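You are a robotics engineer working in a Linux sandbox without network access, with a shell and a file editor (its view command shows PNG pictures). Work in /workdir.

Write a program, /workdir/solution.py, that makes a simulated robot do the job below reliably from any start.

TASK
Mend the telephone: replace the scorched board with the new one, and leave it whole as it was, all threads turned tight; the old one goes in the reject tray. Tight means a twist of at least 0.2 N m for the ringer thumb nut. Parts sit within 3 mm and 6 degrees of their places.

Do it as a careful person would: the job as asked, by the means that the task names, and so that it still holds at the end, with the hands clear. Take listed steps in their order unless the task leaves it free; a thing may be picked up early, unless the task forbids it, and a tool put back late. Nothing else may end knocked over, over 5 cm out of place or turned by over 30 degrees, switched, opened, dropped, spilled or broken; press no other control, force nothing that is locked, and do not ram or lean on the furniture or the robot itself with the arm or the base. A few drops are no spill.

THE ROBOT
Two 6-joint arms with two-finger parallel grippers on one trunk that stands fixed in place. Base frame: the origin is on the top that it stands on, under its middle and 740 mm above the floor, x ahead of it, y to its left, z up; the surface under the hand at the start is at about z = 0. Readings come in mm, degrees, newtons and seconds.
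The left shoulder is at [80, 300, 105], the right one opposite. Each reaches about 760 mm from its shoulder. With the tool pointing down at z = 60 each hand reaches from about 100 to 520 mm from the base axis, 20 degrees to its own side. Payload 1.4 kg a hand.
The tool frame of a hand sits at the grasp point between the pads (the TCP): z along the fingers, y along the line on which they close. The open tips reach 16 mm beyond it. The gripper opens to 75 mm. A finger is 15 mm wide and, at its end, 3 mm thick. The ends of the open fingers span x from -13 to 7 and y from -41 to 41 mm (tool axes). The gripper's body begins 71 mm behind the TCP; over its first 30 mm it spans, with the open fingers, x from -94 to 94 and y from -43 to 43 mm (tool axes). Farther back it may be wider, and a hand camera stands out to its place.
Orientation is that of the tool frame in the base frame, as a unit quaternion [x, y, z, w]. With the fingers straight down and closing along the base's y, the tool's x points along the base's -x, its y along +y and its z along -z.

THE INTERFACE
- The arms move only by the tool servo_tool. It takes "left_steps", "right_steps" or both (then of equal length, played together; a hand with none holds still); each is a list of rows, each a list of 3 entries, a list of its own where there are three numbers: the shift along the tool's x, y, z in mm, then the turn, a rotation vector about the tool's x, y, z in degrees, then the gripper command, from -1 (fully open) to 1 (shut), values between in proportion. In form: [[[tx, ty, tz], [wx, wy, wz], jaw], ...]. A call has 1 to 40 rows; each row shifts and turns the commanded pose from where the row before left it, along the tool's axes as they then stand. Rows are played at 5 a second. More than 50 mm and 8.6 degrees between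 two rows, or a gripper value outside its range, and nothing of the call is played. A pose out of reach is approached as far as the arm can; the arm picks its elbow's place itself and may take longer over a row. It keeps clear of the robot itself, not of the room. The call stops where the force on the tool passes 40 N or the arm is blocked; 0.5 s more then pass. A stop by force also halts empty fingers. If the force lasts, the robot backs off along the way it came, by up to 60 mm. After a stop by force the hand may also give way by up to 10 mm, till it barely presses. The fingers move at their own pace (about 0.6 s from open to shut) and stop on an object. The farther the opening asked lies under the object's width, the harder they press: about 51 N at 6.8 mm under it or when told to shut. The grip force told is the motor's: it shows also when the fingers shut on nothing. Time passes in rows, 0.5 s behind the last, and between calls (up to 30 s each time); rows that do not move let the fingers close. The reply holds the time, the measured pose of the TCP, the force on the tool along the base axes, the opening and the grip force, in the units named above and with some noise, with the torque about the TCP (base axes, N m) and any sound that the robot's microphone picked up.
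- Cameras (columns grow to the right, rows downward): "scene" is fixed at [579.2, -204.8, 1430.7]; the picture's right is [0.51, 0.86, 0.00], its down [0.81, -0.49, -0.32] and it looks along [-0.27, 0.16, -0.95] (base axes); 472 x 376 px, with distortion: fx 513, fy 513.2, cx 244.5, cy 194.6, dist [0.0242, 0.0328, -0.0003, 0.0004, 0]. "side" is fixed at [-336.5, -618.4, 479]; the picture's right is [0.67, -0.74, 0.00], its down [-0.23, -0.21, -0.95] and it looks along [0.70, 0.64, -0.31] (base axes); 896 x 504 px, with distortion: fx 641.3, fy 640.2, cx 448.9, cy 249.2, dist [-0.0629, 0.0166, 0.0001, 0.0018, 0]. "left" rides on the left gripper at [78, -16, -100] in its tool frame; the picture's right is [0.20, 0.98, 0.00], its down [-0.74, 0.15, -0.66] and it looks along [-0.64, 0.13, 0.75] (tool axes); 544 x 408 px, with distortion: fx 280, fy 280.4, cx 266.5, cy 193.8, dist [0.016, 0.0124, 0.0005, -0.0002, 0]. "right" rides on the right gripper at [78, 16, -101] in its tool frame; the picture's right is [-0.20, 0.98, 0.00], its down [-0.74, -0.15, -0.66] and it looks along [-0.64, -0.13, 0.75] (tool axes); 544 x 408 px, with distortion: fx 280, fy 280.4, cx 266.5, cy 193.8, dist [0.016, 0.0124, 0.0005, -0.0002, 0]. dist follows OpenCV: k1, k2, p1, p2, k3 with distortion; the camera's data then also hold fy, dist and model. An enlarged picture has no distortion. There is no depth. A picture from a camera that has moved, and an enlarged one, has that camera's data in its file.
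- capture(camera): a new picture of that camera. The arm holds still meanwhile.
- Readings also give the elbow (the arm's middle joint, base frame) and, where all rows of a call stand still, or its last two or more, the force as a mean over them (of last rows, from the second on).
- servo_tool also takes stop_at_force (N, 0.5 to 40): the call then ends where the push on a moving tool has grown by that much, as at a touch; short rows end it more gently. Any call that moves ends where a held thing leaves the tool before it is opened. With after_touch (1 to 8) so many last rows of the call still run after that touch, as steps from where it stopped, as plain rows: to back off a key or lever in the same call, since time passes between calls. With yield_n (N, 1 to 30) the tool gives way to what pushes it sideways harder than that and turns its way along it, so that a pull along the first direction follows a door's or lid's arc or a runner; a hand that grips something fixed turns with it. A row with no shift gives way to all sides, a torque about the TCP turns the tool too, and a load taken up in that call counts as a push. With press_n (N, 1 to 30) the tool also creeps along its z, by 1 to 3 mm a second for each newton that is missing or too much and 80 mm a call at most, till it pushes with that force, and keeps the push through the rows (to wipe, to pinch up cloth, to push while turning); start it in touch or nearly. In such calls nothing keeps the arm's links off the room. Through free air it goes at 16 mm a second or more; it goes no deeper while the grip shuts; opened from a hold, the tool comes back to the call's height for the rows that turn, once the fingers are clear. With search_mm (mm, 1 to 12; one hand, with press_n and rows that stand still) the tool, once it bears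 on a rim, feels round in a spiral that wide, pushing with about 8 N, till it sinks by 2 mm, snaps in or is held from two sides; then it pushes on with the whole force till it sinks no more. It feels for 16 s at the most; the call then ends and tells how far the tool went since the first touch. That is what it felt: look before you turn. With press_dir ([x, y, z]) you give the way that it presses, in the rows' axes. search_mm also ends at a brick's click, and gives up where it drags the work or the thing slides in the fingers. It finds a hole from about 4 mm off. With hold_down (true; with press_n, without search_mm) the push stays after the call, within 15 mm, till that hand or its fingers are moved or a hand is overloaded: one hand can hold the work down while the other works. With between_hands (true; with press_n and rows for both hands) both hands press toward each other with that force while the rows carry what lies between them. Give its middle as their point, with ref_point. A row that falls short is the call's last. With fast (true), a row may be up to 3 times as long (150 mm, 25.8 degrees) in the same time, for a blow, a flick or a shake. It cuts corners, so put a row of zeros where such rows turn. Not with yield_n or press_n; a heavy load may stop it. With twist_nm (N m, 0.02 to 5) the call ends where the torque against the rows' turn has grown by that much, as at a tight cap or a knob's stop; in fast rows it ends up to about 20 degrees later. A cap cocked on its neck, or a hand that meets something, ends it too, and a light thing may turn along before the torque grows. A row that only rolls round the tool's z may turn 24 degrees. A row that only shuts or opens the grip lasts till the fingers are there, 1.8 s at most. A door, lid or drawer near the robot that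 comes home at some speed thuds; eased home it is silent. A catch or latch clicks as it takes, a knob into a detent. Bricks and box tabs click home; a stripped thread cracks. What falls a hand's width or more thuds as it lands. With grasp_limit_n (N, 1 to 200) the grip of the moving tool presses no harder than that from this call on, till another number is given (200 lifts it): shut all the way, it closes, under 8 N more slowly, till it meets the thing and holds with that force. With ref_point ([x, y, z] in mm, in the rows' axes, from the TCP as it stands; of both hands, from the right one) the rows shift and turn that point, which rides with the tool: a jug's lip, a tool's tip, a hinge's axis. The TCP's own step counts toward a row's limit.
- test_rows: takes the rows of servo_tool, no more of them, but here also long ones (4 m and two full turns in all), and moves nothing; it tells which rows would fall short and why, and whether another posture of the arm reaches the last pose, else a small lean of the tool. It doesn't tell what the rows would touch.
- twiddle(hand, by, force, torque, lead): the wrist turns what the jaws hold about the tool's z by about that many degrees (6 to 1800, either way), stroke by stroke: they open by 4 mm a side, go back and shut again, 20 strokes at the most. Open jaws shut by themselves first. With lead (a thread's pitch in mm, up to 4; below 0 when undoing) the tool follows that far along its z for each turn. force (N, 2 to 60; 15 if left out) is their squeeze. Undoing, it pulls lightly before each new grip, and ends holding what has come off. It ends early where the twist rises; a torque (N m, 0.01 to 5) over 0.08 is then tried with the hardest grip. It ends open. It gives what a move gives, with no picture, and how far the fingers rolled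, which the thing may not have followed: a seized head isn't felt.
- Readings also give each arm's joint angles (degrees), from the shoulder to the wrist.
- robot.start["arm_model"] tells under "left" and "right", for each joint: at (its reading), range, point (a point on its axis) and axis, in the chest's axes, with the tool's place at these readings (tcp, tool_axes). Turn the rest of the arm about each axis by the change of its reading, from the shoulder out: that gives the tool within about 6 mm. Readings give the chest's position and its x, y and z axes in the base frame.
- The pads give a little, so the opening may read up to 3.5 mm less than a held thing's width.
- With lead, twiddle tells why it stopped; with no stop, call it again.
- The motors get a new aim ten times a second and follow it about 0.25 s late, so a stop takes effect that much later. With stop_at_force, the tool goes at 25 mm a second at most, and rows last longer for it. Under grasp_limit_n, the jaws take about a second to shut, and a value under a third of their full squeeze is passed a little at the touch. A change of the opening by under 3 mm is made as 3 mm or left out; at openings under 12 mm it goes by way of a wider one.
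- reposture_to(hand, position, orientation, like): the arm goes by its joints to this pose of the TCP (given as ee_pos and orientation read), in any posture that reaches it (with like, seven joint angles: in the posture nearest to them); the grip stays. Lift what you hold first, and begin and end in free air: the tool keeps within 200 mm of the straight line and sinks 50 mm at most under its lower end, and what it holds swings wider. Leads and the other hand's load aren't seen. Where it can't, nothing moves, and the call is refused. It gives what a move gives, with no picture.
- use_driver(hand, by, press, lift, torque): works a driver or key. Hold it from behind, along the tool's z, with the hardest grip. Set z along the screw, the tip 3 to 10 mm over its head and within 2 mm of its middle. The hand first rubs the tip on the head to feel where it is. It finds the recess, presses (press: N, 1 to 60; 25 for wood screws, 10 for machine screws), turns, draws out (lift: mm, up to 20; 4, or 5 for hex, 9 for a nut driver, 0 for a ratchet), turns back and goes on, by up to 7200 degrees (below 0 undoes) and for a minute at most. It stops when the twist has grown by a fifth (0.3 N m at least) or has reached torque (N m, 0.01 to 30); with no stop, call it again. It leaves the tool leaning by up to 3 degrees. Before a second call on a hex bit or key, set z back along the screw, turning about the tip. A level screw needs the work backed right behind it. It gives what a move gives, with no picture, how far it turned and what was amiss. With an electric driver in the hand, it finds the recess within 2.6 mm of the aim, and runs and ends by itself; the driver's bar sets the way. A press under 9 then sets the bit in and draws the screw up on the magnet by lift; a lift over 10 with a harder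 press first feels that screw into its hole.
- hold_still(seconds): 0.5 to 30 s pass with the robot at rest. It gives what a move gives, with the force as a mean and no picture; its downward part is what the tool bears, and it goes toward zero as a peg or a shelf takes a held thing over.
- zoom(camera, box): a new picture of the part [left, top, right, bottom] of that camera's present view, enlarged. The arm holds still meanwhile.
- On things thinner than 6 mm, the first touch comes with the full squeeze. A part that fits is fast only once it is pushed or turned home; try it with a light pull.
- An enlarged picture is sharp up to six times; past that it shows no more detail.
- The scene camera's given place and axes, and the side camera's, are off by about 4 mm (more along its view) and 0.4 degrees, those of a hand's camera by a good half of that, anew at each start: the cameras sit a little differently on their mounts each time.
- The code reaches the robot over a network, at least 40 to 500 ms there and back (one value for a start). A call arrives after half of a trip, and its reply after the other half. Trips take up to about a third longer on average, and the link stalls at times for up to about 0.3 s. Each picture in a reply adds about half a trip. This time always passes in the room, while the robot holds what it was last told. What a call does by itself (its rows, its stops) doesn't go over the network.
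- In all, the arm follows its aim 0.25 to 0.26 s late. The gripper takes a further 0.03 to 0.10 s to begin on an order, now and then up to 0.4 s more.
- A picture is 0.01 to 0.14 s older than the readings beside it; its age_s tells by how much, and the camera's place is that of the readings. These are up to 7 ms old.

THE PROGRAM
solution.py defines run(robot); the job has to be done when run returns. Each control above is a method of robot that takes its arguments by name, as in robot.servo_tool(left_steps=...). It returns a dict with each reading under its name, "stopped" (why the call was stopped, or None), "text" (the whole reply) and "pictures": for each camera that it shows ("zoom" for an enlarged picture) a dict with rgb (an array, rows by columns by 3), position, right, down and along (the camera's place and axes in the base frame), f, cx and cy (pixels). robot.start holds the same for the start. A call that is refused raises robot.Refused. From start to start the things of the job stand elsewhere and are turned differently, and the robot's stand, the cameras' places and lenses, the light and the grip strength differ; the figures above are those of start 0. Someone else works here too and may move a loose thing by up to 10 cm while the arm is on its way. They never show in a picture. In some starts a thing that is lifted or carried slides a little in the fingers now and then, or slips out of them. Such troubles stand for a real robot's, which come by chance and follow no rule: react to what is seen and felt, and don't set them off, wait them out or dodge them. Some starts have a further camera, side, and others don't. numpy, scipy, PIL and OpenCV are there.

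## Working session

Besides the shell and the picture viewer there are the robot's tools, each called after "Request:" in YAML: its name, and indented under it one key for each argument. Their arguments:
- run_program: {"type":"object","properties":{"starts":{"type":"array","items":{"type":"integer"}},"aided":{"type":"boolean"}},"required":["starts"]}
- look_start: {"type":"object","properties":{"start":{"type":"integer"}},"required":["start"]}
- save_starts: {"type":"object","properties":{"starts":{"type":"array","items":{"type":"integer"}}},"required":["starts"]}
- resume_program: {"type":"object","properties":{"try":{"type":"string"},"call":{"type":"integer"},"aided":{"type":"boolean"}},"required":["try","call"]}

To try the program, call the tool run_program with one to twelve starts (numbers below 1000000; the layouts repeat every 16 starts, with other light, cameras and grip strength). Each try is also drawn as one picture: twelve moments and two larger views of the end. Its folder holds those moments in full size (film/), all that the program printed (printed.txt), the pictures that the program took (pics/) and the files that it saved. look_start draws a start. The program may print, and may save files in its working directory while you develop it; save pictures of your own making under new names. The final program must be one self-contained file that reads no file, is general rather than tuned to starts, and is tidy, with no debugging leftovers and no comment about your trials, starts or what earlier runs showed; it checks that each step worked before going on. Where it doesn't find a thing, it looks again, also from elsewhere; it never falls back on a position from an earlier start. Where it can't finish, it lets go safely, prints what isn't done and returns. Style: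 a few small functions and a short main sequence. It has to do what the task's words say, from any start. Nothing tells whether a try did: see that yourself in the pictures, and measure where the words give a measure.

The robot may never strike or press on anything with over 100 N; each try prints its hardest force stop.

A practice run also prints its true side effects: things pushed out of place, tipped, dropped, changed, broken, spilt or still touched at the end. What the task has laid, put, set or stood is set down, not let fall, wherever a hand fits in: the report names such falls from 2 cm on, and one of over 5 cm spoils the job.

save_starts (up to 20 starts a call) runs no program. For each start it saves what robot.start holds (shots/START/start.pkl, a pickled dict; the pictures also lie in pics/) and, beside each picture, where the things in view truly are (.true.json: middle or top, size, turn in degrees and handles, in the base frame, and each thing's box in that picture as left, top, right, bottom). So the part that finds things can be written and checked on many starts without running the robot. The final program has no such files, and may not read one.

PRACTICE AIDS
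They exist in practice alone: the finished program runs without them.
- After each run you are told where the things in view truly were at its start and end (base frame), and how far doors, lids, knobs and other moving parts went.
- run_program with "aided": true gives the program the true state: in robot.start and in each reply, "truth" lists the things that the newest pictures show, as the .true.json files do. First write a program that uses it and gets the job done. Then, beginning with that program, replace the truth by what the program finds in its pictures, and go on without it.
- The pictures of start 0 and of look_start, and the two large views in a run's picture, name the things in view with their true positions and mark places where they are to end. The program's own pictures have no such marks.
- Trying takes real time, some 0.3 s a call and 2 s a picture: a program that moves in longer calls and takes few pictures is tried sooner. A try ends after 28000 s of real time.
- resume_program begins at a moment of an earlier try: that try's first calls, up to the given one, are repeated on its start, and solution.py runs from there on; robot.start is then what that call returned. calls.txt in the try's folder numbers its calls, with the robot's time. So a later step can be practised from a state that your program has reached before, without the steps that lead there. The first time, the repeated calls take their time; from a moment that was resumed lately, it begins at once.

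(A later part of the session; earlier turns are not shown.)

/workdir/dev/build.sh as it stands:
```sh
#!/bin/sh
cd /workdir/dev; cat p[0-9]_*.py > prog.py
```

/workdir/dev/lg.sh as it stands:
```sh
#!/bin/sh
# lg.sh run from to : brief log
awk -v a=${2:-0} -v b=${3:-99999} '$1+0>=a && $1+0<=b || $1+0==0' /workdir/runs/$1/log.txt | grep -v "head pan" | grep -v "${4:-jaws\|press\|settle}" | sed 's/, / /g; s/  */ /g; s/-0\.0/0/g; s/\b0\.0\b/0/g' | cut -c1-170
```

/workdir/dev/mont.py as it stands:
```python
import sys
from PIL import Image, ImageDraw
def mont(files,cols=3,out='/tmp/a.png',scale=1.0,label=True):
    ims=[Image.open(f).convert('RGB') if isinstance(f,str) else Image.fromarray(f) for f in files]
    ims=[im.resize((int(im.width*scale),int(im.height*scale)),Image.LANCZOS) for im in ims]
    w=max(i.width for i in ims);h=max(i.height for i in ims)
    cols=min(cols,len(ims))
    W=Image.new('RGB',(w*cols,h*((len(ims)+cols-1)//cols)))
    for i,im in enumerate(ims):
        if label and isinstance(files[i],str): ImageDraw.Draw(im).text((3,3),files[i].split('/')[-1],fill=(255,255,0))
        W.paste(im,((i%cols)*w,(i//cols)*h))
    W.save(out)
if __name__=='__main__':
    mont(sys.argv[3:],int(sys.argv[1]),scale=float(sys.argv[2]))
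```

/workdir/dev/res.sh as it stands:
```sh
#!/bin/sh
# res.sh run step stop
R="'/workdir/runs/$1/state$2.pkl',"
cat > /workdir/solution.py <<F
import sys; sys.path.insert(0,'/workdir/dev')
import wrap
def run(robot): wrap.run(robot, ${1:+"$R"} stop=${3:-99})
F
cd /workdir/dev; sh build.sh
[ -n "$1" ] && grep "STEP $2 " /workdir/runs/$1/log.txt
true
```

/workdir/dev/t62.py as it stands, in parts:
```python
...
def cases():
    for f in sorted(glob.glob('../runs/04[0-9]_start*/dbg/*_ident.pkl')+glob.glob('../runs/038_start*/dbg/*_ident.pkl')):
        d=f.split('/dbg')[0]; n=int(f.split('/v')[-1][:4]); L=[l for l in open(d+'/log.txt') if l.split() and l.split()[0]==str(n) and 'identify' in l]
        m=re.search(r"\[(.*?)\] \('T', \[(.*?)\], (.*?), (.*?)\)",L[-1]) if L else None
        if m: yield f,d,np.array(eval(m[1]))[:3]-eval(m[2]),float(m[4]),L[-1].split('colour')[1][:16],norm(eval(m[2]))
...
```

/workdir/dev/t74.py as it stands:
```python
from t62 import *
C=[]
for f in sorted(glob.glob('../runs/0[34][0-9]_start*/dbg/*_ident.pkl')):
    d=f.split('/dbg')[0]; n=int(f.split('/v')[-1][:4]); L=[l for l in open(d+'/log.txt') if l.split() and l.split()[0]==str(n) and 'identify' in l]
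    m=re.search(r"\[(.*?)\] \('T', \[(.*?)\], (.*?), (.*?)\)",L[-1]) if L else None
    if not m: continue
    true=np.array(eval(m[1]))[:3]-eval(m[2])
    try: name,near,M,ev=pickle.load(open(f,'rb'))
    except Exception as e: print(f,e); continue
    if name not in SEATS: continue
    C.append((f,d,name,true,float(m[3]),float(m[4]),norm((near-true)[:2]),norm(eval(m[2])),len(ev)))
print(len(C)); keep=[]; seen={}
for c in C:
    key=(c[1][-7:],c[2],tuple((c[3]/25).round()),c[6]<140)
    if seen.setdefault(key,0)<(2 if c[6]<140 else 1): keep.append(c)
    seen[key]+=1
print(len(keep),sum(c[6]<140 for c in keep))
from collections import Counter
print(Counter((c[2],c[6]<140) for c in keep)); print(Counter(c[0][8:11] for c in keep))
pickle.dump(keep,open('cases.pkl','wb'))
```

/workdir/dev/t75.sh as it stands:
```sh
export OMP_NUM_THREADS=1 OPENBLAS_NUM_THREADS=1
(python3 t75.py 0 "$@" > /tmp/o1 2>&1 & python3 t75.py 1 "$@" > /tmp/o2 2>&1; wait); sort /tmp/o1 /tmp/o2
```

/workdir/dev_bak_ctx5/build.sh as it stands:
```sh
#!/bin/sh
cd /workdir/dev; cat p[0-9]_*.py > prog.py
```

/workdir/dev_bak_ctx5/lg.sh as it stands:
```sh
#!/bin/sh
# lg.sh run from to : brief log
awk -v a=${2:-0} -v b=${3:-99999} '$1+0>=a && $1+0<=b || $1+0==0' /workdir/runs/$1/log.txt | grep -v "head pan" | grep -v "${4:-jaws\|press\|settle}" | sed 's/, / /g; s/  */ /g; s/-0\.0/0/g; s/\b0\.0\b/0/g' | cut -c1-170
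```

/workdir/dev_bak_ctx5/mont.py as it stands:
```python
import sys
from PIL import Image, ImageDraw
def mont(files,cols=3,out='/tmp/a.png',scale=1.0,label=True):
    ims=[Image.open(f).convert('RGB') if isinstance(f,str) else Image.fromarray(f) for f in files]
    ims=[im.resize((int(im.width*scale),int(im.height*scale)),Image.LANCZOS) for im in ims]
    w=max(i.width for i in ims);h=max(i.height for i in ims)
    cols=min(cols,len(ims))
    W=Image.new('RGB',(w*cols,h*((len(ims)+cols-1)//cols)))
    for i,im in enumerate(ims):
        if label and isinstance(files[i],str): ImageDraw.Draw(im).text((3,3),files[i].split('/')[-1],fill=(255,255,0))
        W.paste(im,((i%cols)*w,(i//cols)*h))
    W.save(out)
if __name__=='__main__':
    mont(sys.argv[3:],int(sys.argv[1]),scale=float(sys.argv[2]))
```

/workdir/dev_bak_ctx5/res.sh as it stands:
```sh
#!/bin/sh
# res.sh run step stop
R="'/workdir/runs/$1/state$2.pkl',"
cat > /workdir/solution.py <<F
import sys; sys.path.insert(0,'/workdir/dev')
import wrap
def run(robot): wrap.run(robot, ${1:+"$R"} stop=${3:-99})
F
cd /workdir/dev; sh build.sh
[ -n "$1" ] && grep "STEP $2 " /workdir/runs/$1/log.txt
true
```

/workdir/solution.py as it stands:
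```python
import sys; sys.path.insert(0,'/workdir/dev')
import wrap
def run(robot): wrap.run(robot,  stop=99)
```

```bash
cd /workdir; sh dev/lg.sh 046_start77 640 700 "jaws\|press\|train\|sights\|settle" | cut -c1-150 | head -50; grep -h -A40 "start_nut" runs/04[56]_start*/log.txt | grep -c touch_down; python3 - <<'E'
import glob,re
for f in sorted(glob.glob('/workdir/runs/04[56]_start*/log.txt')):
    out=[];cur=None
    for l in open(f):
        if 'start_nut' in l: cur=[]; out.append(cur)
        elif 'touch_down' in l and cur is not None: cur.append(l.split()[-1])
        elif 'stroke' in l or 'PRINT' in l: cur=None
    print(f[14:25],[len(c) for c in out],[ (c[0],c[-1]) for c in out if c])
E
```

```text
 0 0 survey
 644 1349 touch_down 0.4
 652 1359 touch_down 0.8
 657 1367 touch_down -0.2
 660 1372 touch_down 0.6
 666 1381 touch_down 0.5
 674 1392 touch_down 0.6
 682 1403 touch_down 0.5
 685 1409 touch_down -0.3
 689 1416 touch_down 0.6
 698 1428 touch_down 0.7
130
045_start49 [2, 20, 2] [('1.2', '-2.0'), ('1.0', '1.0'), ('0.7', '-2.0')]
045_start50 [] []
045_start54 [3, 2] [('-0.4', '-3.0'), ('0.7', '-2.2')]
045_start58 [2, 2] [('1.3', '-1.6'), ('0.7', '-2.2')]
045_start60 [2, 2] [('1.4', '-1.6'), ('-0.4', '-3.5')]
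045_start61 [4, 2] [('1.2', '-1.5'), ('0.8', '-2.1')]
045_start62 [2, 3] [('0.7', '-1.8'), ('1.1', '-1.7')]
045_start63 [2, 2] [('1.3', '-1.7'), ('0.7', '-1.9')]
045_start64 [] []
045_start65 [2, 4] [('1.4', '-2.0'), ('-2.6', '-2.6')]
045_start66 [2, 2] [('1.3', '-1.6'), ('0.2', '-2.9')]
045_start67 [2] [('1.4', '-1.8')]
046_start68 [2, 7] [('1.3', '-1.2'), ('0.1', '-2.7')]
046_start69 [4, 2] [('1.1', '-1.3'), ('0.0', '-2.6')]
046_start70 [] []
046_start71 [] []
046_start72 [2, 8] [('0.6', '-2.3'), ('1.0', '-2.1')]
046_start73 [2, 3] [('1.4', '-1.4'), ('-0.1', '-2.9')]
046_start74 [2, 2] [('1.2', '-1.4'), ('0.9', '-1.9')]
046_start75 [5, 2] [('0.1', '-2.8'), ('0.8', '-2.1')]
046_start76 [2, 6] [('0.2', '-2.6'), ('0.4', '-2.6')]
046_start77 [20, 2, 2] [('0.4', '0.6'), ('0.1', '-2.6'), ('-0.3', '-3.1')]
046_start78 [] []
046_start79 [2, 3] [('0.4', '-2.2'), ('0.9', '-2.2')]
```

```bash
cd /workdir; ls runs/046_start78/stateT*; sh dev/res.sh 046_start78 T54 3; sed -n 52,56p runs/046_start78/calls.txt | cut -c1-150
```

```text
runs/046_start78/stateT114.pkl
runs/046_start78/stateT117.pkl
runs/046_start78/stateT119.pkl
runs/046_start78/stateT54.pkl
runs/046_start78/stateT99.pkl
52 133.8 s servo_tool
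53 133.9 s capture
54 137.4 s servo_tool
55 138.6 s servo_tool
56 139.8 s servo_tool
```

Request:
resume_program:
  try: "046_start78"
  call: 54
  aided: true

```text
start 78: the program ran to its end; ended at 212 s after 30 calls; force stops 0; side effects: none; picture: runs/047_start78/film.png
truly, at the start (base frame, mm): telephone base middle [326.0, -52.0, 16.0], turned -115.0 degrees; new board middle [248.0, 221.0, 20.0], turned -85.0 degrees; telephone keypad middle [281.0, -31.0, 41.0], turned -115.0 degrees; telephone handset middle [374.0, -73.0, 95.0], turned -115.0 degrees; telephone housing middle [326.0, -52.0, 62.0], turned -115.0 degrees; scorched board middle [331.0, -54.0, 30.0], turned -115.0 degrees; reject tray top [295.0, -400.0, 4.0], turned -90.0 degrees; reject tray middle [295.0, -400.0, 16.0], turned -90.0 degrees; antistatic pad middle [248.0, 221.0, 4.0], turned -88.0 degrees; leaflet middle [576.0, -8.0, 133.0], turned -90.0 degrees; closure cover middle [315.0, -655.0, 22.0], turned 0.0 degrees
truly, at the end (base frame, mm): telephone base middle [326.0, -52.0, 16.0], turned -115.0 degrees; new board middle [248.0, 221.0, 20.0], turned -85.0 degrees; bell ringer middle [383.0, -77.0, 31.0], turned -115.0 degrees; telephone keypad middle [281.0, -31.0, 41.0], turned -115.0 degrees; telephone handset middle [257.0, -228.0, 24.0], turned 171.0 degrees; ringer thumb nut middle [405.0, -31.0, 40.0], turned -115.0 degrees; ringer thumb nut middle [362.0, -125.0, 40.0], turned -115.0 degrees; telephone housing middle [524.0, -371.0, 50.0], turned 175.0 degrees; scorched board middle [331.0, -54.0, 30.0], turned -115.0 degrees; reject tray top [293.0, -410.0, 4.0], turned -93.0 degrees; antistatic pad middle [248.0, 221.0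, 4.0], turned -88.0 degrees; reject tray middle [293.0, -410.0, 16.0], turned -93.0 degrees; closure cover middle [315.0, -655.0, 22.0], turned 0.0 degrees; leaflet middle [585.0, -6.0, 133.0], turned -88.0 degrees
```

```bash
cd /workdir; sh dev/lg.sh 047_start78 0 200 "jaws\|press\|train\|sights" | cut -c1-170 | head -50; cd runs/047_start78/dbg; ls *.jpg | tr '\n' ' '; python /workdir/dev/mont.py 3 0.62 $(ls *.jpg | grep -v ident | head -6)
```

```text
 54 0 back_off
 55 139 back_off
 57 141 ==== STEP 2 put_aside housing real 3 cpu 0
 57 141 find_again housing
 63 150 identify housing 3 colour 1.21 edges 0.38 [382.2 -200.7 84.1 -133.5 16.4] ('T' [3.2 0.3 0.1] -133.0 17)
 63 150 plan_places housing
 63 150 reach_for housing right tilt30
 65 183 look housing [0.4] [] moved [-0.5 -0.6 -0.6 -0.2 0.2 0.1] arm [0.1 -0.2 -0.1] T[2.4 -11.5 36.2 -1.3] 17
 67 185 look housing [0.4] [] moved [-0.3 -0.6 0.5 0.1 0.1 0] arm [0.1 -0.1 0] T[2.0 -12.0 36.8 -1.3] 17
 69 187 look housing [0.42] [] moved [0.7 1.2 -0.2 0 0 -0.1] arm [-0.1 0.1 0.4] T[2.8 -10.9 36.4 -1.3] 17
 70 190 settle 0 [0.2 0.4 -0.6 -0.2 0.2 0]
 72 191 look housing [0.41] [] moved [0 -0.1 0.6 0.2 0.1 0] arm [0 0 0] T[2.7 -10.9 36.9 -1.4] 17
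 72 191 lift
 74 195 settle 1 [3.5 -1.8 5.4 0 0.4 0]
 75 195 held housing [0.41 0.41] slid [0 0 0 0 -0.1 0] o 21.6 T[2.9 -10.9 37.4 -1.3] 17
 75 195 carry
 76 200 set_down
 77 200 held housing [0.41 0.42] slid [0.1 -0.1 0.1 -0.1 0 0] o 21.6 T[-2.4 1.3 5.8 -0.7] 2
 77 200 clutter 0
 78 203 settle 1 [1.0 1.2 0.7 0.3 0.1 0.1]
 79 205 touch_down 2.0
 81 207 withdraw housing
 84 211 look housing [0.45] [5.2 5.2] moved [-0.2 -0.8 0 0 0 0.2] arm [0.6 -0.1 0.9] T[-4.2 2.6 0 -0.7] 0
 84 211 ==== STEP 3 put_aside keypad real 134 cpu 54
 84 211 STOPPED
 84 211 real 134 cpu 54 MB 219
v0063_ident.jpg v0065_housing.jpg v0067_housing.jpg v0069_housing.jpg v0072_housing.jpg v0075_held_housing.jpg v0077_held_housing.jpg v0084_housing.jpg 
```

View /tmp/a.png

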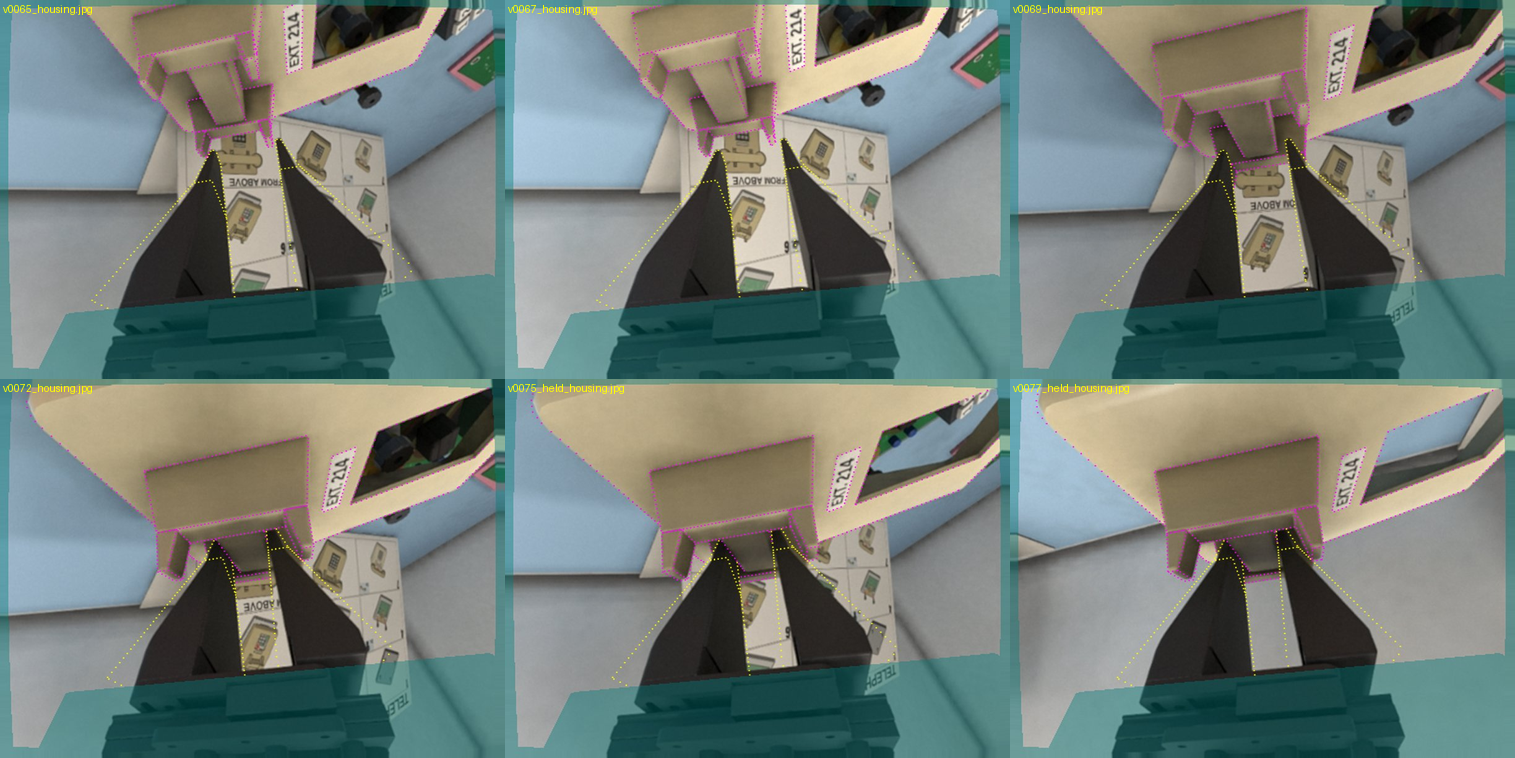

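```bash
cd /workdir; sh dev/res.sh
awk 'length>150{print FILENAME": "FNR": "length}' dev/prog.py
```

```text
(no output)
```

Request:
run_program:
  starts: [70,71,80,81,82,83,84,85,86,87,88,89]
  aided: true

```text
start 70: the program ran to its end; ended at 2447 s after 533 calls; force stops 0; side effects: none; picture: runs/048_start70/film.png
truly, at the start (base frame, mm): telephone base middle [315.0, -154.0, 16.0], turned -40.0 degrees; new board middle [254.0, 299.0, 20.0], turned -87.0 degrees; telephone keypad middle [282.0, -192.0, 41.0], turned -40.0 degrees; telephone handset middle [348.0, -114.0, 95.0], turned -40.0 degrees; telephone housing middle [315.0, -154.0, 62.0], turned -40.0 degrees; reject tray top [345.0, -450.0, 4.0], turned -90.0 degrees; antistatic pad middle [254.0, 299.0, 4.0], turned -90.0 degrees; reject tray middle [345.0, -450.0, 16.0], turned -90.0 degrees; leaflet middle [618.0, -45.0, 133.0], turned -86.0 degrees; closure cover middle [365.0, -705.0, 22.0], turned 0.0 degrees
truly, at the end (base frame, mm): telephone base middle [79.0, -556.0, 16.0], turned -90.0 degrees; new board middle [254.0, 299.0, 20.0], turned -87.0 degrees; telephone keypad middle [30.0, -556.0, 41.0], turned -90.0 degrees; telephone handset middle [248.0, 53.0, 24.0], turned 34.0 degrees; telephone housing middle [79.0, -556.0, 62.0], turned -89.0 degrees; reject tray top [345.0, -450.0, 4.0], turned -90.0 degrees; antistatic pad middle [254.0, 299.0, 4.0], turned -90.0 degrees; reject tray middle [345.0, -450.0, 16.0], turned -90.0 degrees
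handset: the right arm was stopped: stopped in row 1 (right hand): the held thing left the tool; the commanded pose is now the measured one
handset: the right arm was stopped: stopped in row 5 (right hand): the held thing left the tool; the commanded pose is now the measured one
keypad: the base is not to be seen
keypad: the base can't be found
keypad: the base can't be found
keypad: the base can't be found
keypad: the base can't be found
keypad: the base can't be found
keypad: the base can't be found
keypad: the base can't be found
keypad: the base can't be found
gave up on the keypad; not done: put aside (keypad), put aside (left nut), put aside (right nut), put aside (ringer), reject (scorched board), put back (new board), put back (ringer), screw on (left nut), screw on (right nut), put back (keypad), snap on (housing), put back (handset)

start 71: the program ran to its end; ended at 1939 s after 987 calls; force stops 0; side effects: none; picture: runs/048_start71/film.png
truly, at the start (base frame, mm): telephone base middle [126.0, 576.0, 16.0], turned -33.0 degrees; new board middle [57.0, 805.0, 20.0], turned -73.0 degrees; telephone keypad middle [98.0, 534.0, 41.0], turned -33.0 degrees; telephone handset middle [155.0, 619.0, 95.0], turned -33.0 degrees; telephone housing middle [126.0, 576.0, 62.0], turned -33.0 degrees; scorched board middle [129.0, 580.0, 30.0], turned -33.0 degrees; reject tray top [245.0, 150.0, 4.0], turned -90.0 degrees; tray thumb nut middle [385.0, -240.0, 8.0], turned 90.0 degrees; leaflet middle [529.0, -440.0, 133.0], turned -90.0 degrees; reject tray middle [245.0, 150.0, 16.0], turned -90.0 degrees; closure cover middle [265.0, -105.0, 22.0], turned 0.0 degrees; leaflet middle [414.0, 505.0, 133.0], turned -89.0 degrees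; cover thumb nut middle [135.0, -240.0, 8.0], turned 90.0 degrees
truly, at the end (base frame, mm): telephone base middle [129.0, 573.0, 16.0], turned -32.0 degrees; new board middle [131.0, 579.0, 30.0], turned -32.0 degrees; telephone keypad middle [103.0, 531.0, 41.0], turned -33.0 degrees; telephone handset middle [157.0, 617.0, 95.0], turned -33.0 degrees; telephone housing middle [129.0, 573.0, 62.0], turned -33.0 degrees; scorched board middle [245.0, 151.0, 16.0], turned -90.0 degrees; reject tray top [245.0, 150.0, 4.0], turned -90.0 degrees; cover thumb nut middle [135.0, -240.0, 8.0], turned 90.0 degrees; cover thumb nut middle [321.0, -240.0, 8.0], turned 90.0 degrees; reject tray middle [245.0, 150.0, 16.0], turned -90.0 degrees; tray thumb nut middle [385.0, -240.0, 8.0], turned 90.0 degrees; closure cover middle [265.0, -105.0, 22.0], turned 0.0 degrees; leaflet middle [414.0, 505.0, 133.0], turned -89.0 degrees; leaflet middle [529.0, -440.0, 133.0], turned -90.0 degrees; earth link middle [320.0, -655.0, 20.0], turned -90.0 degrees; desiccant cartridge middle [395.0, -655.0, 23.0], turned 90.0 degrees
housing: the housing doesn't snap home

start 80: the program ran to its end; ended at 1927 s after 969 calls; force stops 0; side effects: none; picture: runs/048_start80/film.png
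truly, at the start (base frame, mm): telephone base middle [270.0, 72.0, 16.0], turned -91.0 degrees; new board middle [262.0, 423.0, 20.0], turned -88.0 degrees; telephone keypad middle [220.0, 73.0, 41.0], turned -91.0 degrees; telephone handset middle [322.0, 71.0, 95.0], turned -91.0 degrees; telephone housing middle [270.0, 72.0, 62.0], turned -91.0 degrees; scorched board middle [275.0, 72.0, 30.0], turned -91.0 degrees; reject tray top [345.0, -250.0, 4.0], turned -90.0 degrees; reject tray middle [345.0, -250.0, 16.0], turned -90.0 degrees; leaflet middle [576.0, 180.0, 133.0], turned -87.0 degrees; antistatic pad middle [262.0, 422.0, 4.0], turned -91.0 degrees; closure cover middle [365.0, -505.0, 22.0], turned 0.0 degrees; cover thumb nut middle [359.0, -640.0, 8.0], turned 90.0 degrees; tray thumb nut middle [485.0, -640.0, 8.0], turned 90.0 degrees
truly, at the end (base frame, mm): telephone base middle [269.0, 71.0, 16.0], turned -91.0 degrees; new board middle [274.0, 71.0, 30.0], turned -91.0 degrees; telephone keypad middle [218.0, 72.0, 41.0], turned -91.0 degrees; telephone handset middle [320.0, 71.0, 95.0], turned -91.0 degrees; telephone housing middle [269.0, 71.0, 62.0], turned -91.0 degrees; scorched board middle [349.0, -250.0, 16.0], turned -90.0 degrees; reject tray top [345.0, -250.0, 4.0], turned -90.0 degrees; reject tray middle [345.0, -250.0, 16.0], turned -90.0 degrees; antistatic pad middle [262.0, 422.0, 4.0], turned -91.0 degrees; closure cover middle [365.0, -505.0, 22.0], turned 0.0 degrees; leaflet middle [576.0, 180.0, 133.0], turned -87.0 degrees; cover thumb nut middle [297.0, -640.0, 8.0], turned 90.0 degrees; cover thumb nut middle [359.0, -640.0, 8.0], turned 90.0 degrees; cover thumb nut middle [421.0, -640.0, 8.0], turned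 90.0 degrees
right nut: something is in the way of the right nut

start 81: the program ran to its end; ended at 2115 s after 1033 calls; force stops 0; side effects: none; picture: runs/048_start81/film.png
truly, at the start (base frame, mm): telephone base middle [264.0, -190.0, 16.0], turned -58.0 degrees; new board middle [330.0, 234.0, 20.0], turned -95.0 degrees; telephone keypad middle [221.0, -216.0, 41.0], turned -58.0 degrees; telephone handset middle [308.0, -163.0, 95.0], turned -58.0 degrees; telephone housing middle [264.0, -190.0, 62.0], turned -58.0 degrees; reject tray top [295.0, -450.0, 4.0], turned -90.0 degrees; antistatic pad middle [330.0, 234.0, 4.0], turned -98.0 degrees; leaflet middle [520.0, -111.0, 133.0], turned -87.0 degrees; reject tray middle [295.0, -450.0, 16.0], turned -90.0 degrees; closure cover middle [315.0, -705.0, 22.0], turned 0.0 degrees
truly, at the end (base frame, mm): telephone base middle [264.0, -190.0, 16.0], turned -58.0 degrees; new board middle [268.0, -187.0, 30.0], turned -58.0 degrees; bell ringer middle [315.0, -157.0, 31.0], turned -59.0 degrees; telephone keypad middle [220.0, -216.0, 41.0], turned -58.0 degrees; telephone handset middle [308.0, -162.0, 95.0], turned 122.0 degrees; ringer thumb nut middle [290.0, -113.0, 40.0], turned 160.0 degrees; telephone housing middle [264.0, -190.0, 62.0], turned -58.0 degrees; scorched board middle [295.0, -451.0, 16.0], turned -90.0 degrees; reject tray top [295.0, -450.0, 4.0], turned -90.0 degrees; antistatic pad middle [330.0, 234.0, 4.0], turned -98.0 degrees; reject tray middle [295.0, -450.0, 16.0], turned -90.0 degrees; leaflet middle [520.0, -111.0, 133.0], turned -87.0 degrees
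handset: the right arm was stopped: stopped in row 6 (right hand): the held thing left the tool; the commanded pose is now the measured one
ringer: the left arm was stopped: stopped in row 35 (left hand): the held thing left the tool; the commanded pose is now the measured one

start 82: the program ran to its end; ended at 1912 s after 967 calls; force stops 0; side effects: none; picture: runs/048_start82/film.png
truly, at the start (base frame, mm): telephone base middle [266.0, 94.0, 16.0], turned -58.0 degrees; new board middle [282.0, 376.0, 20.0], turned -98.0 degrees; telephone keypad middle [223.0, 68.0, 41.0], turned -58.0 degrees; telephone handset middle [310.0, 121.0, 95.0], turned -58.0 degrees; telephone housing middle [266.0, 94.0, 62.0], turned -58.0 degrees; reject tray top [345.0, -250.0, 4.0], turned -90.0 degrees; reject tray middle [345.0, -250.0, 16.0], turned -90.0 degrees; antistatic pad middle [282.0, 376.0, 4.0], turned -101.0 degrees; closure cover middle [365.0, -505.0, 22.0], turned 0.0 degrees; leaflet middle [614.0, 170.0, 133.0], turned -86.0 degrees; cover thumb nut middle [421.0, -640.0, 8.0], turned 90.0 degrees; cover thumb nut middle [359.0, -640.0, 8.0], turned 90.0 degrees; tray thumb nut middle [485.0, -640.0, 8.0], turned 90.0 degrees; cover thumb nut middle [297.0, -640.0, 8.0], turned 90.0 degrees; cover thumb nut middle [235.0, -640.0, 8.0], turned 90.0 degrees
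truly, at the end (base frame, mm): telephone base middle [266.0, 95.0, 16.0], turned -58.0 degrees; new board middle [271.0, 97.0, 30.0], turned -58.0 degrees; telephone keypad middle [224.0, 69.0, 41.0], turned -58.0 degrees; telephone handset middle [309.0, 122.0, 95.0], turned -58.0 degrees; telephone housing middle [266.0, 95.0, 62.0], turned -58.0 degrees; scorched board middle [349.0, -252.0, 16.0], turned -90.0 degrees; reject tray top [345.0, -250.0, 4.0], turned -90.0 degrees; antistatic pad middle [282.0, 376.0, 4.0], turned -101.0 degrees; reject tray middle [345.0, -250.0, 16.0], turned -90.0 degrees; closure cover middle [365.0, -505.0, 22.0], turned 0.0 degrees; cover thumb nut middle [235.0, -640.0, 8.0], turned 90.0 degrees; cover thumb nut middle [297.0, -640.0, 8.0], turned 90.0 degrees; leaflet middle [614.0, 170.0, 133.0], turned -86.0 degrees; cover thumb nut middle [359.0, -640.0, 8.0], turned 90.0 degrees
new board: the left arm was stopped: stopped in row 8 (left hand): the held thing left the tool; the commanded pose is now the measured one
ringer: the ringer has been moved

start 83: the program ran to its end; ended at 1916 s after 1001 calls; force stops 0; side effects: none; picture: runs/048_start83/film.png
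truly, at the start (base frame, mm): telephone base middle [278.0, 29.0, 16.0], turned -73.0 degrees; new board middle [365.0, 269.0, 20.0], turned -95.0 degrees; telephone keypad middle [231.0, 15.0, 41.0], turned -73.0 degrees; telephone handset middle [328.0, 44.0, 95.0], turned -73.0 degrees; telephone housing middle [278.0, 29.0, 62.0], turned -73.0 degrees; reject tray top [345.0, -450.0, 4.0], turned -90.0 degrees; antistatic pad middle [365.0, 269.0, 4.0], turned -98.0 degrees; reject tray middle [345.0, -450.0, 16.0], turned -90.0 degrees; leaflet middle [556.0, -81.0, 133.0], turned -90.0 degrees; closure cover middle [365.0, -705.0, 22.0], turned 0.0 degrees
truly, at the end (base frame, mm): telephone base middle [279.0, 29.0, 16.0], turned -72.0 degrees; new board middle [283.0, 32.0, 30.0], turned -72.0 degrees; telephone keypad middle [231.0, 14.0, 41.0], turned -73.0 degrees; telephone handset middle [328.0, 44.0, 95.0], turned -72.0 degrees; telephone housing middle [279.0, 29.0, 62.0], turned -73.0 degrees; scorched board middle [350.0, -451.0, 16.0], turned -90.0 degrees; reject tray top [345.0, -450.0, 4.0], turned -90.0 degrees; antistatic pad middle [365.0, 269.0, 4.0], turned -98.0 degrees; reject tray middle [345.0, -450.0, 16.0], turned -90.0 degrees; leaflet middle [556.0, -81.0, 133.0], turned -90.0 degrees

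start 84: the program ran to its end; ended at 1859 s after 935 calls; force stops 0; side effects: none; picture: runs/048_start84/film.png
truly, at the start (base frame, mm): telephone base middle [290.0, 490.0, 16.0], turned -34.0 degrees; new board middle [198.0, 726.0, 20.0], turned -74.0 degrees; telephone keypad middle [262.0, 449.0, 41.0], turned -34.0 degrees; telephone handset middle [320.0, 533.0, 95.0], turned -34.0 degrees; telephone housing middle [290.0, 490.0, 62.0], turned -34.0 degrees; reject tray top [345.0, 50.0, 4.0], turned -90.0 degrees; cover thumb nut middle [421.0, -340.0, 8.0], turned 90.0 degrees; cover thumb nut middle [359.0, -340.0, 8.0], turned 90.0 degrees; antistatic pad middle [198.0, 725.0, 4.0], turned -77.0 degrees; tray thumb nut middle [485.0, -340.0, 8.0], turned 90.0 degrees; closure cover middle [365.0, -205.0, 22.0], turned 0.0 degrees; cover thumb nut middle [297.0, -340.0, 8.0], turned 90.0 degrees; cover thumb nut middle [235.0, -340.0, 8.0], turned 90.0 degrees; leaflet middle [629.0, -540.0, 133.0], turned -90.0 degrees; reject tray middle [345.0, 50.0, 16.0], turned -90.0 degrees
truly, at the end (base frame, mm): telephone base middle [289.0, 489.0, 16.0], turned -34.0 degrees; new board middle [292.0, 494.0, 30.0], turned -34.0 degrees; telephone keypad middle [261.0, 447.0, 41.0], turned -34.0 degrees; telephone handset middle [318.0, 531.0, 95.0], turned -35.0 degrees; telephone housing middle [289.0, 489.0, 62.0], turned -34.0 degrees; scorched board middle [345.0, 48.0, 16.0], turned -90.0 degrees; reject tray top [345.0, 50.0, 4.0], turned -90.0 degrees; cover thumb nut middle [235.0, -340.0, 8.0], turned 90.0 degrees; cover thumb nut middle [297.0, -340.0, 8.0], turned 90.0 degrees; cover thumb nut middle [359.0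, -340.0, 8.0], turned 90.0 degrees; closure cover middle [365.0, -205.0, 22.0], turned 0.0 degrees; cover thumb nut middle [421.0, -340.0, 8.0], turned 90.0 degrees; tray thumb nut middle [485.0, -340.0, 8.0], turned 90.0 degrees; antistatic pad middle [198.0, 725.0, 4.0], turned -77.0 degrees; reject tray middle [345.0, 50.0, 16.0], turned -90.0 degrees
new board: the new board lies the other way round

start 85: the program ran to its end; ended at 1857 s after 977 calls; force stops 0; side effects: none; picture: runs/048_start85/film.png
truly, at the start (base frame, mm): telephone base middle [225.0, 547.0, 16.0], turned -44.0 degrees; new board middle [181.0, 888.0, 20.0], turned -75.0 degrees; telephone keypad middle [190.0, 511.0, 41.0], turned -44.0 degrees; telephone handset middle [261.0, 585.0, 95.0], turned -44.0 degrees; telephone housing middle [225.0, 547.0, 62.0], turned -44.0 degrees; reject tray top [345.0, 250.0, 4.0], turned -90.0 degrees; reject tray middle [345.0, 250.0, 16.0], turned -90.0 degrees; cover thumb nut middle [421.0, -140.0, 8.0], turned 90.0 degrees; cover thumb nut middle [359.0, -140.0, 8.0], turned 90.0 degrees; tray thumb nut middle [485.0, -140.0, 8.0], turned 90.0 degrees; cover thumb nut middle [297.0, -140.0, 8.0], turned 90.0 degrees; leaflet middle [629.0, -340.0, 133.0], turned -90.0 degrees; cover thumb nut middle [235.0, -140.0, 8.0], turned 90.0 degrees; earth link middle [420.0, -555.0, 20.0], turned -90.0 degrees; desiccant cartridge middle [495.0, -555.0, 23.0], turned 90.0 degrees; splice tray middle [285.0, -555.0, 5.0], turned 1.0 degrees
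truly, at the end (base frame, mm): telephone base middle [226.0, 545.0, 16.0], turned -43.0 degrees; new board middle [229.0, 548.0, 30.0], turned -43.0 degrees; telephone keypad middle [192.0, 508.0, 41.0], turned -43.0 degrees; telephone handset middle [261.0, 583.0, 95.0], turned -42.0 degrees; telephone housing middle [226.0, 545.0, 62.0], turned -43.0 degrees; scorched board middle [346.0, 248.0, 16.0], turned 90.0 degrees; reject tray top [345.0, 250.0, 4.0], turned -90.0 degrees; reject tray middle [345.0, 250.0, 16.0], turned -90.0 degrees; cover thumb nut middle [235.0, -140.0, 8.0], turned 90.0 degrees; cover thumb nut middle [297.0, -140.0, 8.0], turned 90.0 degrees; cover thumb nut middle [359.0, -140.0, 8.0], turned 90.0 degrees; cover thumb nut middle [421.0, -140.0, 8.0], turned 90.0 degrees; splice tray middle [285.0, -555.0, 5.0], turned 1.0 degrees; tray thumb nut middle [485.0, -140.0, 8.0], turned 90.0 degrees; earth link middle [420.0, -555.0, 20.0], turned -90.0 degrees; closure cover middle [365.0, -5.0, 22.0], turned 0.0 degrees

start 86: the program ran to its end; ended at 1834 s after 994 calls; force stops 0; side effects: none; picture: runs/048_start86/film.png
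truly, at the start (base frame, mm): telephone base middle [315.0, -154.0, 16.0], turned -40.0 degrees; new board middle [254.0, 299.0, 20.0], turned -87.0 degrees; telephone keypad middle [282.0, -192.0, 41.0], turned -40.0 degrees; telephone handset middle [348.0, -114.0, 95.0], turned -40.0 degrees; telephone housing middle [315.0, -154.0, 62.0], turned -40.0 degrees; reject tray top [345.0, -450.0, 4.0], turned -90.0 degrees; antistatic pad middle [254.0, 299.0, 4.0], turned -90.0 degrees; reject tray middle [345.0, -450.0, 16.0], turned -90.0 degrees; leaflet middle [618.0, -45.0, 133.0], turned -86.0 degrees; closure cover middle [365.0, -705.0, 22.0], turned 0.0 degrees
truly, at the end (base frame, mm): telephone base middle [313.0, -154.0, 16.0], turned -40.0 degrees; new board middle [315.0, -149.0, 30.0], turned -40.0 degrees; telephone keypad middle [281.0, -192.0, 41.0], turned -40.0 degrees; telephone handset middle [346.0, -114.0, 95.0], turned -40.0 degrees; telephone housing middle [313.0, -154.0, 62.0], turned -40.0 degrees; scorched board middle [346.0, -452.0, 16.0], turned -90.0 degrees; reject tray top [345.0, -450.0, 4.0], turned -90.0 degrees; antistatic pad middle [254.0, 299.0, 4.0], turned -90.0 degrees; reject tray middle [345.0, -450.0, 16.0], turned -90.0 degrees

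start 87: the program ran to its end; ended at 2076 s after 927 calls; force stops 0; side effects: none; picture: runs/048_start87/film.png
truly, at the start (base frame, mm): telephone base middle [126.0, 576.0, 16.0], turned -33.0 degrees; new board middle [57.0, 805.0, 20.0], turned -73.0 degrees; telephone keypad middle [98.0, 534.0, 41.0], turned -33.0 degrees; telephone handset middle [155.0, 619.0, 95.0], turned -33.0 degrees; telephone housing middle [126.0, 576.0, 62.0], turned -33.0 degrees; reject tray top [245.0, 150.0, 4.0], turned -90.0 degrees; tray thumb nut middle [385.0, -240.0, 8.0], turned 90.0 degrees; cover thumb nut middle [321.0, -240.0, 8.0], turned 90.0 degrees; leaflet middle [529.0, -440.0, 133.0], turned -90.0 degrees; reject tray middle [245.0, 150.0, 16.0], turned -90.0 degrees; closure cover middle [265.0, -105.0, 22.0], turned 0.0 degrees; leaflet middle [414.0, 505.0, 133.0], turned -89.0 degrees; desiccant cartridge middle [395.0, -655.0, 23.0], turned 90.0 degrees; earth link middle [320.0, -655.0, 20.0], turned -90.0 degrees
truly, at the end (base frame, mm): telephone base middle [126.0, 574.0, 16.0], turned -34.0 degrees; new board middle [129.0, 578.0, 30.0], turned -34.0 degrees; telephone keypad middle [99.0, 533.0, 41.0], turned -34.0 degrees; telephone handset middle [156.0, 617.0, 95.0], turned -34.0 degrees; telephone housing middle [126.0, 574.0, 62.0], turned -34.0 degrees; scorched board middle [244.0, 148.0, 16.0], turned -90.0 degrees; reject tray top [245.0, 150.0, 4.0], turned -90.0 degrees; cover thumb nut middle [321.0, -240.0, 8.0], turned 90.0 degrees; reject tray middle [245.0, 150.0, 16.0], turned -90.0 degrees; tray thumb nut middle [385.0, -240.0, 8.0], turned 90.0 degrees; closure cover middle [265.0, -105.0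, 22.0], turned 0.0 degrees; leaflet middle [414.0, 505.0, 133.0], turned -89.0 degrees; leaflet middle [529.0, -440.0, 133.0], turned -90.0 degrees; earth link middle [320.0, -655.0, 20.0], turned -90.0 degrees; desiccant cartridge middle [395.0, -655.0, 23.0], turned 90.0 degrees
ringer: the left arm was stopped: stopped in row 8 (left hand): the held thing left the tool; the commanded pose is now the measured one

start 88: the program ran to its end; ended at 1937 s after 986 calls; force stops 0; side effects: none; picture: runs/048_start88/film.png
truly, at the start (base frame, mm): telephone base middle [276.0, 91.0, 16.0], turned -60.0 degrees; new board middle [283.0, 481.0, 20.0], turned -82.0 degrees; telephone keypad middle [233.0, 66.0, 41.0], turned -60.0 degrees; telephone handset middle [321.0, 117.0, 95.0], turned -60.0 degrees; telephone housing middle [276.0, 91.0, 62.0], turned -60.0 degrees; scorched board middle [280.0, 94.0, 30.0], turned -60.0 degrees; reject tray top [295.0, -200.0, 4.0], turned -90.0 degrees; reject tray middle [295.0, -200.0, 16.0], turned -90.0 degrees; leaflet middle [571.0, 194.0, 133.0], turned -94.0 degrees; closure cover middle [315.0, -455.0, 22.0], turned 0.0 degrees; antistatic pad middle [283.0, 481.0, 4.0], turned -85.0 degrees; cover thumb nut middle [371.0, -590.0, 8.0], turned 90.0 degrees; tray thumb nut middle [435.0, -590.0, 8.0], turned 90.0 degrees; cover thumb nut middle [309.0, -590.0, 8.0], turned 90.0 degrees; cover thumb nut middle [247.0, -590.0, 8.0], turned 90.0 degrees; cover thumb nut middle [185.0, -590.0, 8.0], turned 90.0 degrees
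truly, at the end (base frame, mm): telephone base middle [275.0, 92.0, 16.0], turned -59.0 degrees; new board middle [279.0, 94.0, 30.0], turned -59.0 degrees; telephone keypad middle [232.0, 67.0, 41.0], turned -59.0 degrees; telephone handset middle [318.0, 119.0, 95.0], turned -59.0 degrees; telephone housing middle [275.0, 92.0, 62.0], turned -59.0 degrees; scorched board middle [294.0, -201.0, 16.0], turned -90.0 degrees; reject tray top [295.0, -200.0, 4.0], turned -90.0 degrees; reject tray middle [295.0, -200.0, 16.0], turned -90.0 degrees; closure cover middle [315.0, -455.0, 22.0], turned 0.0 degrees; antistatic pad middle [283.0, 481.0, 4.0], turned -85.0 degrees; cover thumb nut middle [247.0, -590.0, 8.0], turned 90.0 degrees; cover thumb nut middle [185.0, -590.0, 8.0], turned 90.0 degrees; cover thumb nut middle [309.0, -590.0, 8.0], turned 90.0 degrees; leaflet middle [571.0, 194.0, 133.0], turned -94.0 degrees; cover thumb nut middle [371.0, -590.0, 8.0], turned 90.0 degrees; tray thumb nut middle [435.0, -590.0, 8.0], turned 90.0 degrees
handset: the handset has been moved
handset: the handset has been moved

start 89: the program ran to its end; ended at 1836 s after 980 calls; force stops 0; side effects: none; picture: runs/048_start89/film.png
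truly, at the start (base frame, mm): telephone base middle [320.0, 93.0, 16.0], turned -43.0 degrees; new board middle [283.0, 334.0, 20.0], turned -72.0 degrees; telephone keypad middle [286.0, 56.0, 41.0], turned -43.0 degrees; telephone handset middle [356.0, 131.0, 95.0], turned -43.0 degrees; telephone housing middle [320.0, 93.0, 62.0], turned -43.0 degrees; scorched board middle [324.0, 97.0, 30.0], turned -43.0 degrees; reject tray top [345.0, -350.0, 4.0], turned -90.0 degrees; reject tray middle [345.0, -350.0, 16.0], turned -90.0 degrees; antistatic pad middle [283.0, 334.0, 4.0], turned -75.0 degrees; closure cover middle [365.0, -605.0, 22.0], turned 0.0 degrees; leaflet middle [590.0, 4.0, 133.0], turned -92.0 degrees
truly, at the end (base frame, mm): telephone base middle [319.0, 94.0, 16.0], turned -42.0 degrees; new board middle [323.0, 98.0, 30.0], turned -42.0 degrees; telephone keypad middle [285.0, 57.0, 41.0], turned -42.0 degrees; telephone handset middle [354.0, 132.0, 95.0], turned -42.0 degrees; telephone housing middle [319.0, 94.0, 62.0], turned -42.0 degrees; scorched board middle [338.0, -351.0, 16.0], turned -90.0 degrees; reject tray top [345.0, -350.0, 4.0], turned -90.0 degrees; antistatic pad middle [283.0, 333.0, 4.0], turned -75.0 degrees; reject tray middle [345.0, -350.0, 16.0], turned -90.0 degrees; closure cover middle [365.0, -605.0, 22.0], turned 0.0 degrees
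```

```bash
cd /workdir; ls runs | tail -15; cat dev/lg.sh; cat dev/big.py | head -40
```

```text
046_start78
046_start79
047_start78
048_start70
048_start71
048_start80
048_start81
048_start82
048_start83
048_start84
048_start85
048_start86
048_start87
048_start88
048_start89
#!/bin/sh
# lg.sh run from to : brief log
awk -v a=${2:-0} -v b=${3:-99999} '$1+0>=a && $1+0<=b || $1+0==0' /workdir/runs/$1/log.txt | grep -v "head pan" | grep -v "${4:-jaws\|press\|settle}" | sed 's/, / /g; s/  */ /g; s/-0\.0/0/g; s/\b0\.0\b/0/g' | cut -c1-170
import sys,re,glob,numpy as np
for f in sorted(glob.glob(f'/workdir/runs/{sys.argv[1]}_start*/log.txt'),key=lambda f:int(re.search(r'start(\d+)',f)[1])):
    s=re.search(r'start(\d+)',f)[1]; seen=set(); out=[]; L=open(f).readlines(); last=None
    for l in L:
        m=re.search(r'(look|held) (.*?) \[.*(moved|slid) \[(.*?)\]',l)
        if m:
            x=np.array(eval(m[4])); first=(m[1],m[2]) not in seen; seen.add((m[1],m[2]))
            if m[1]=='look' and (np.linalg.norm(x[:3])>(25 if first else 9) or abs(x[3:]).max()>5 and 'nut' not in m[2]) or m[1]=='held' and (np.linalg.norm(x[:3])>2.8 or abs(x[3:]).max()>3): out.append(l)
        elif 'PRINT' in l or ('!' in l and 'torque' not in l and 'head pan' not in l and 'snap' not in l and 'pop' not in l) or 'EXC' in l:
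            key=l.split(None,2)[2]
            if key!=last: out.append(l)
            last=key
    print('--',s,L[-1].strip(),[l for l in L if 'STEP' in l][-1].split()[4] if any('STEP' in l for l in L) else '')
    for l in out[:int(sys.argv[2]) if len(sys.argv)>2 else 12]: print(re.sub(r'\b-?0\.0\b','0',re.sub(' +',' ',l.strip().replace(', ',' ')))[:175])
```

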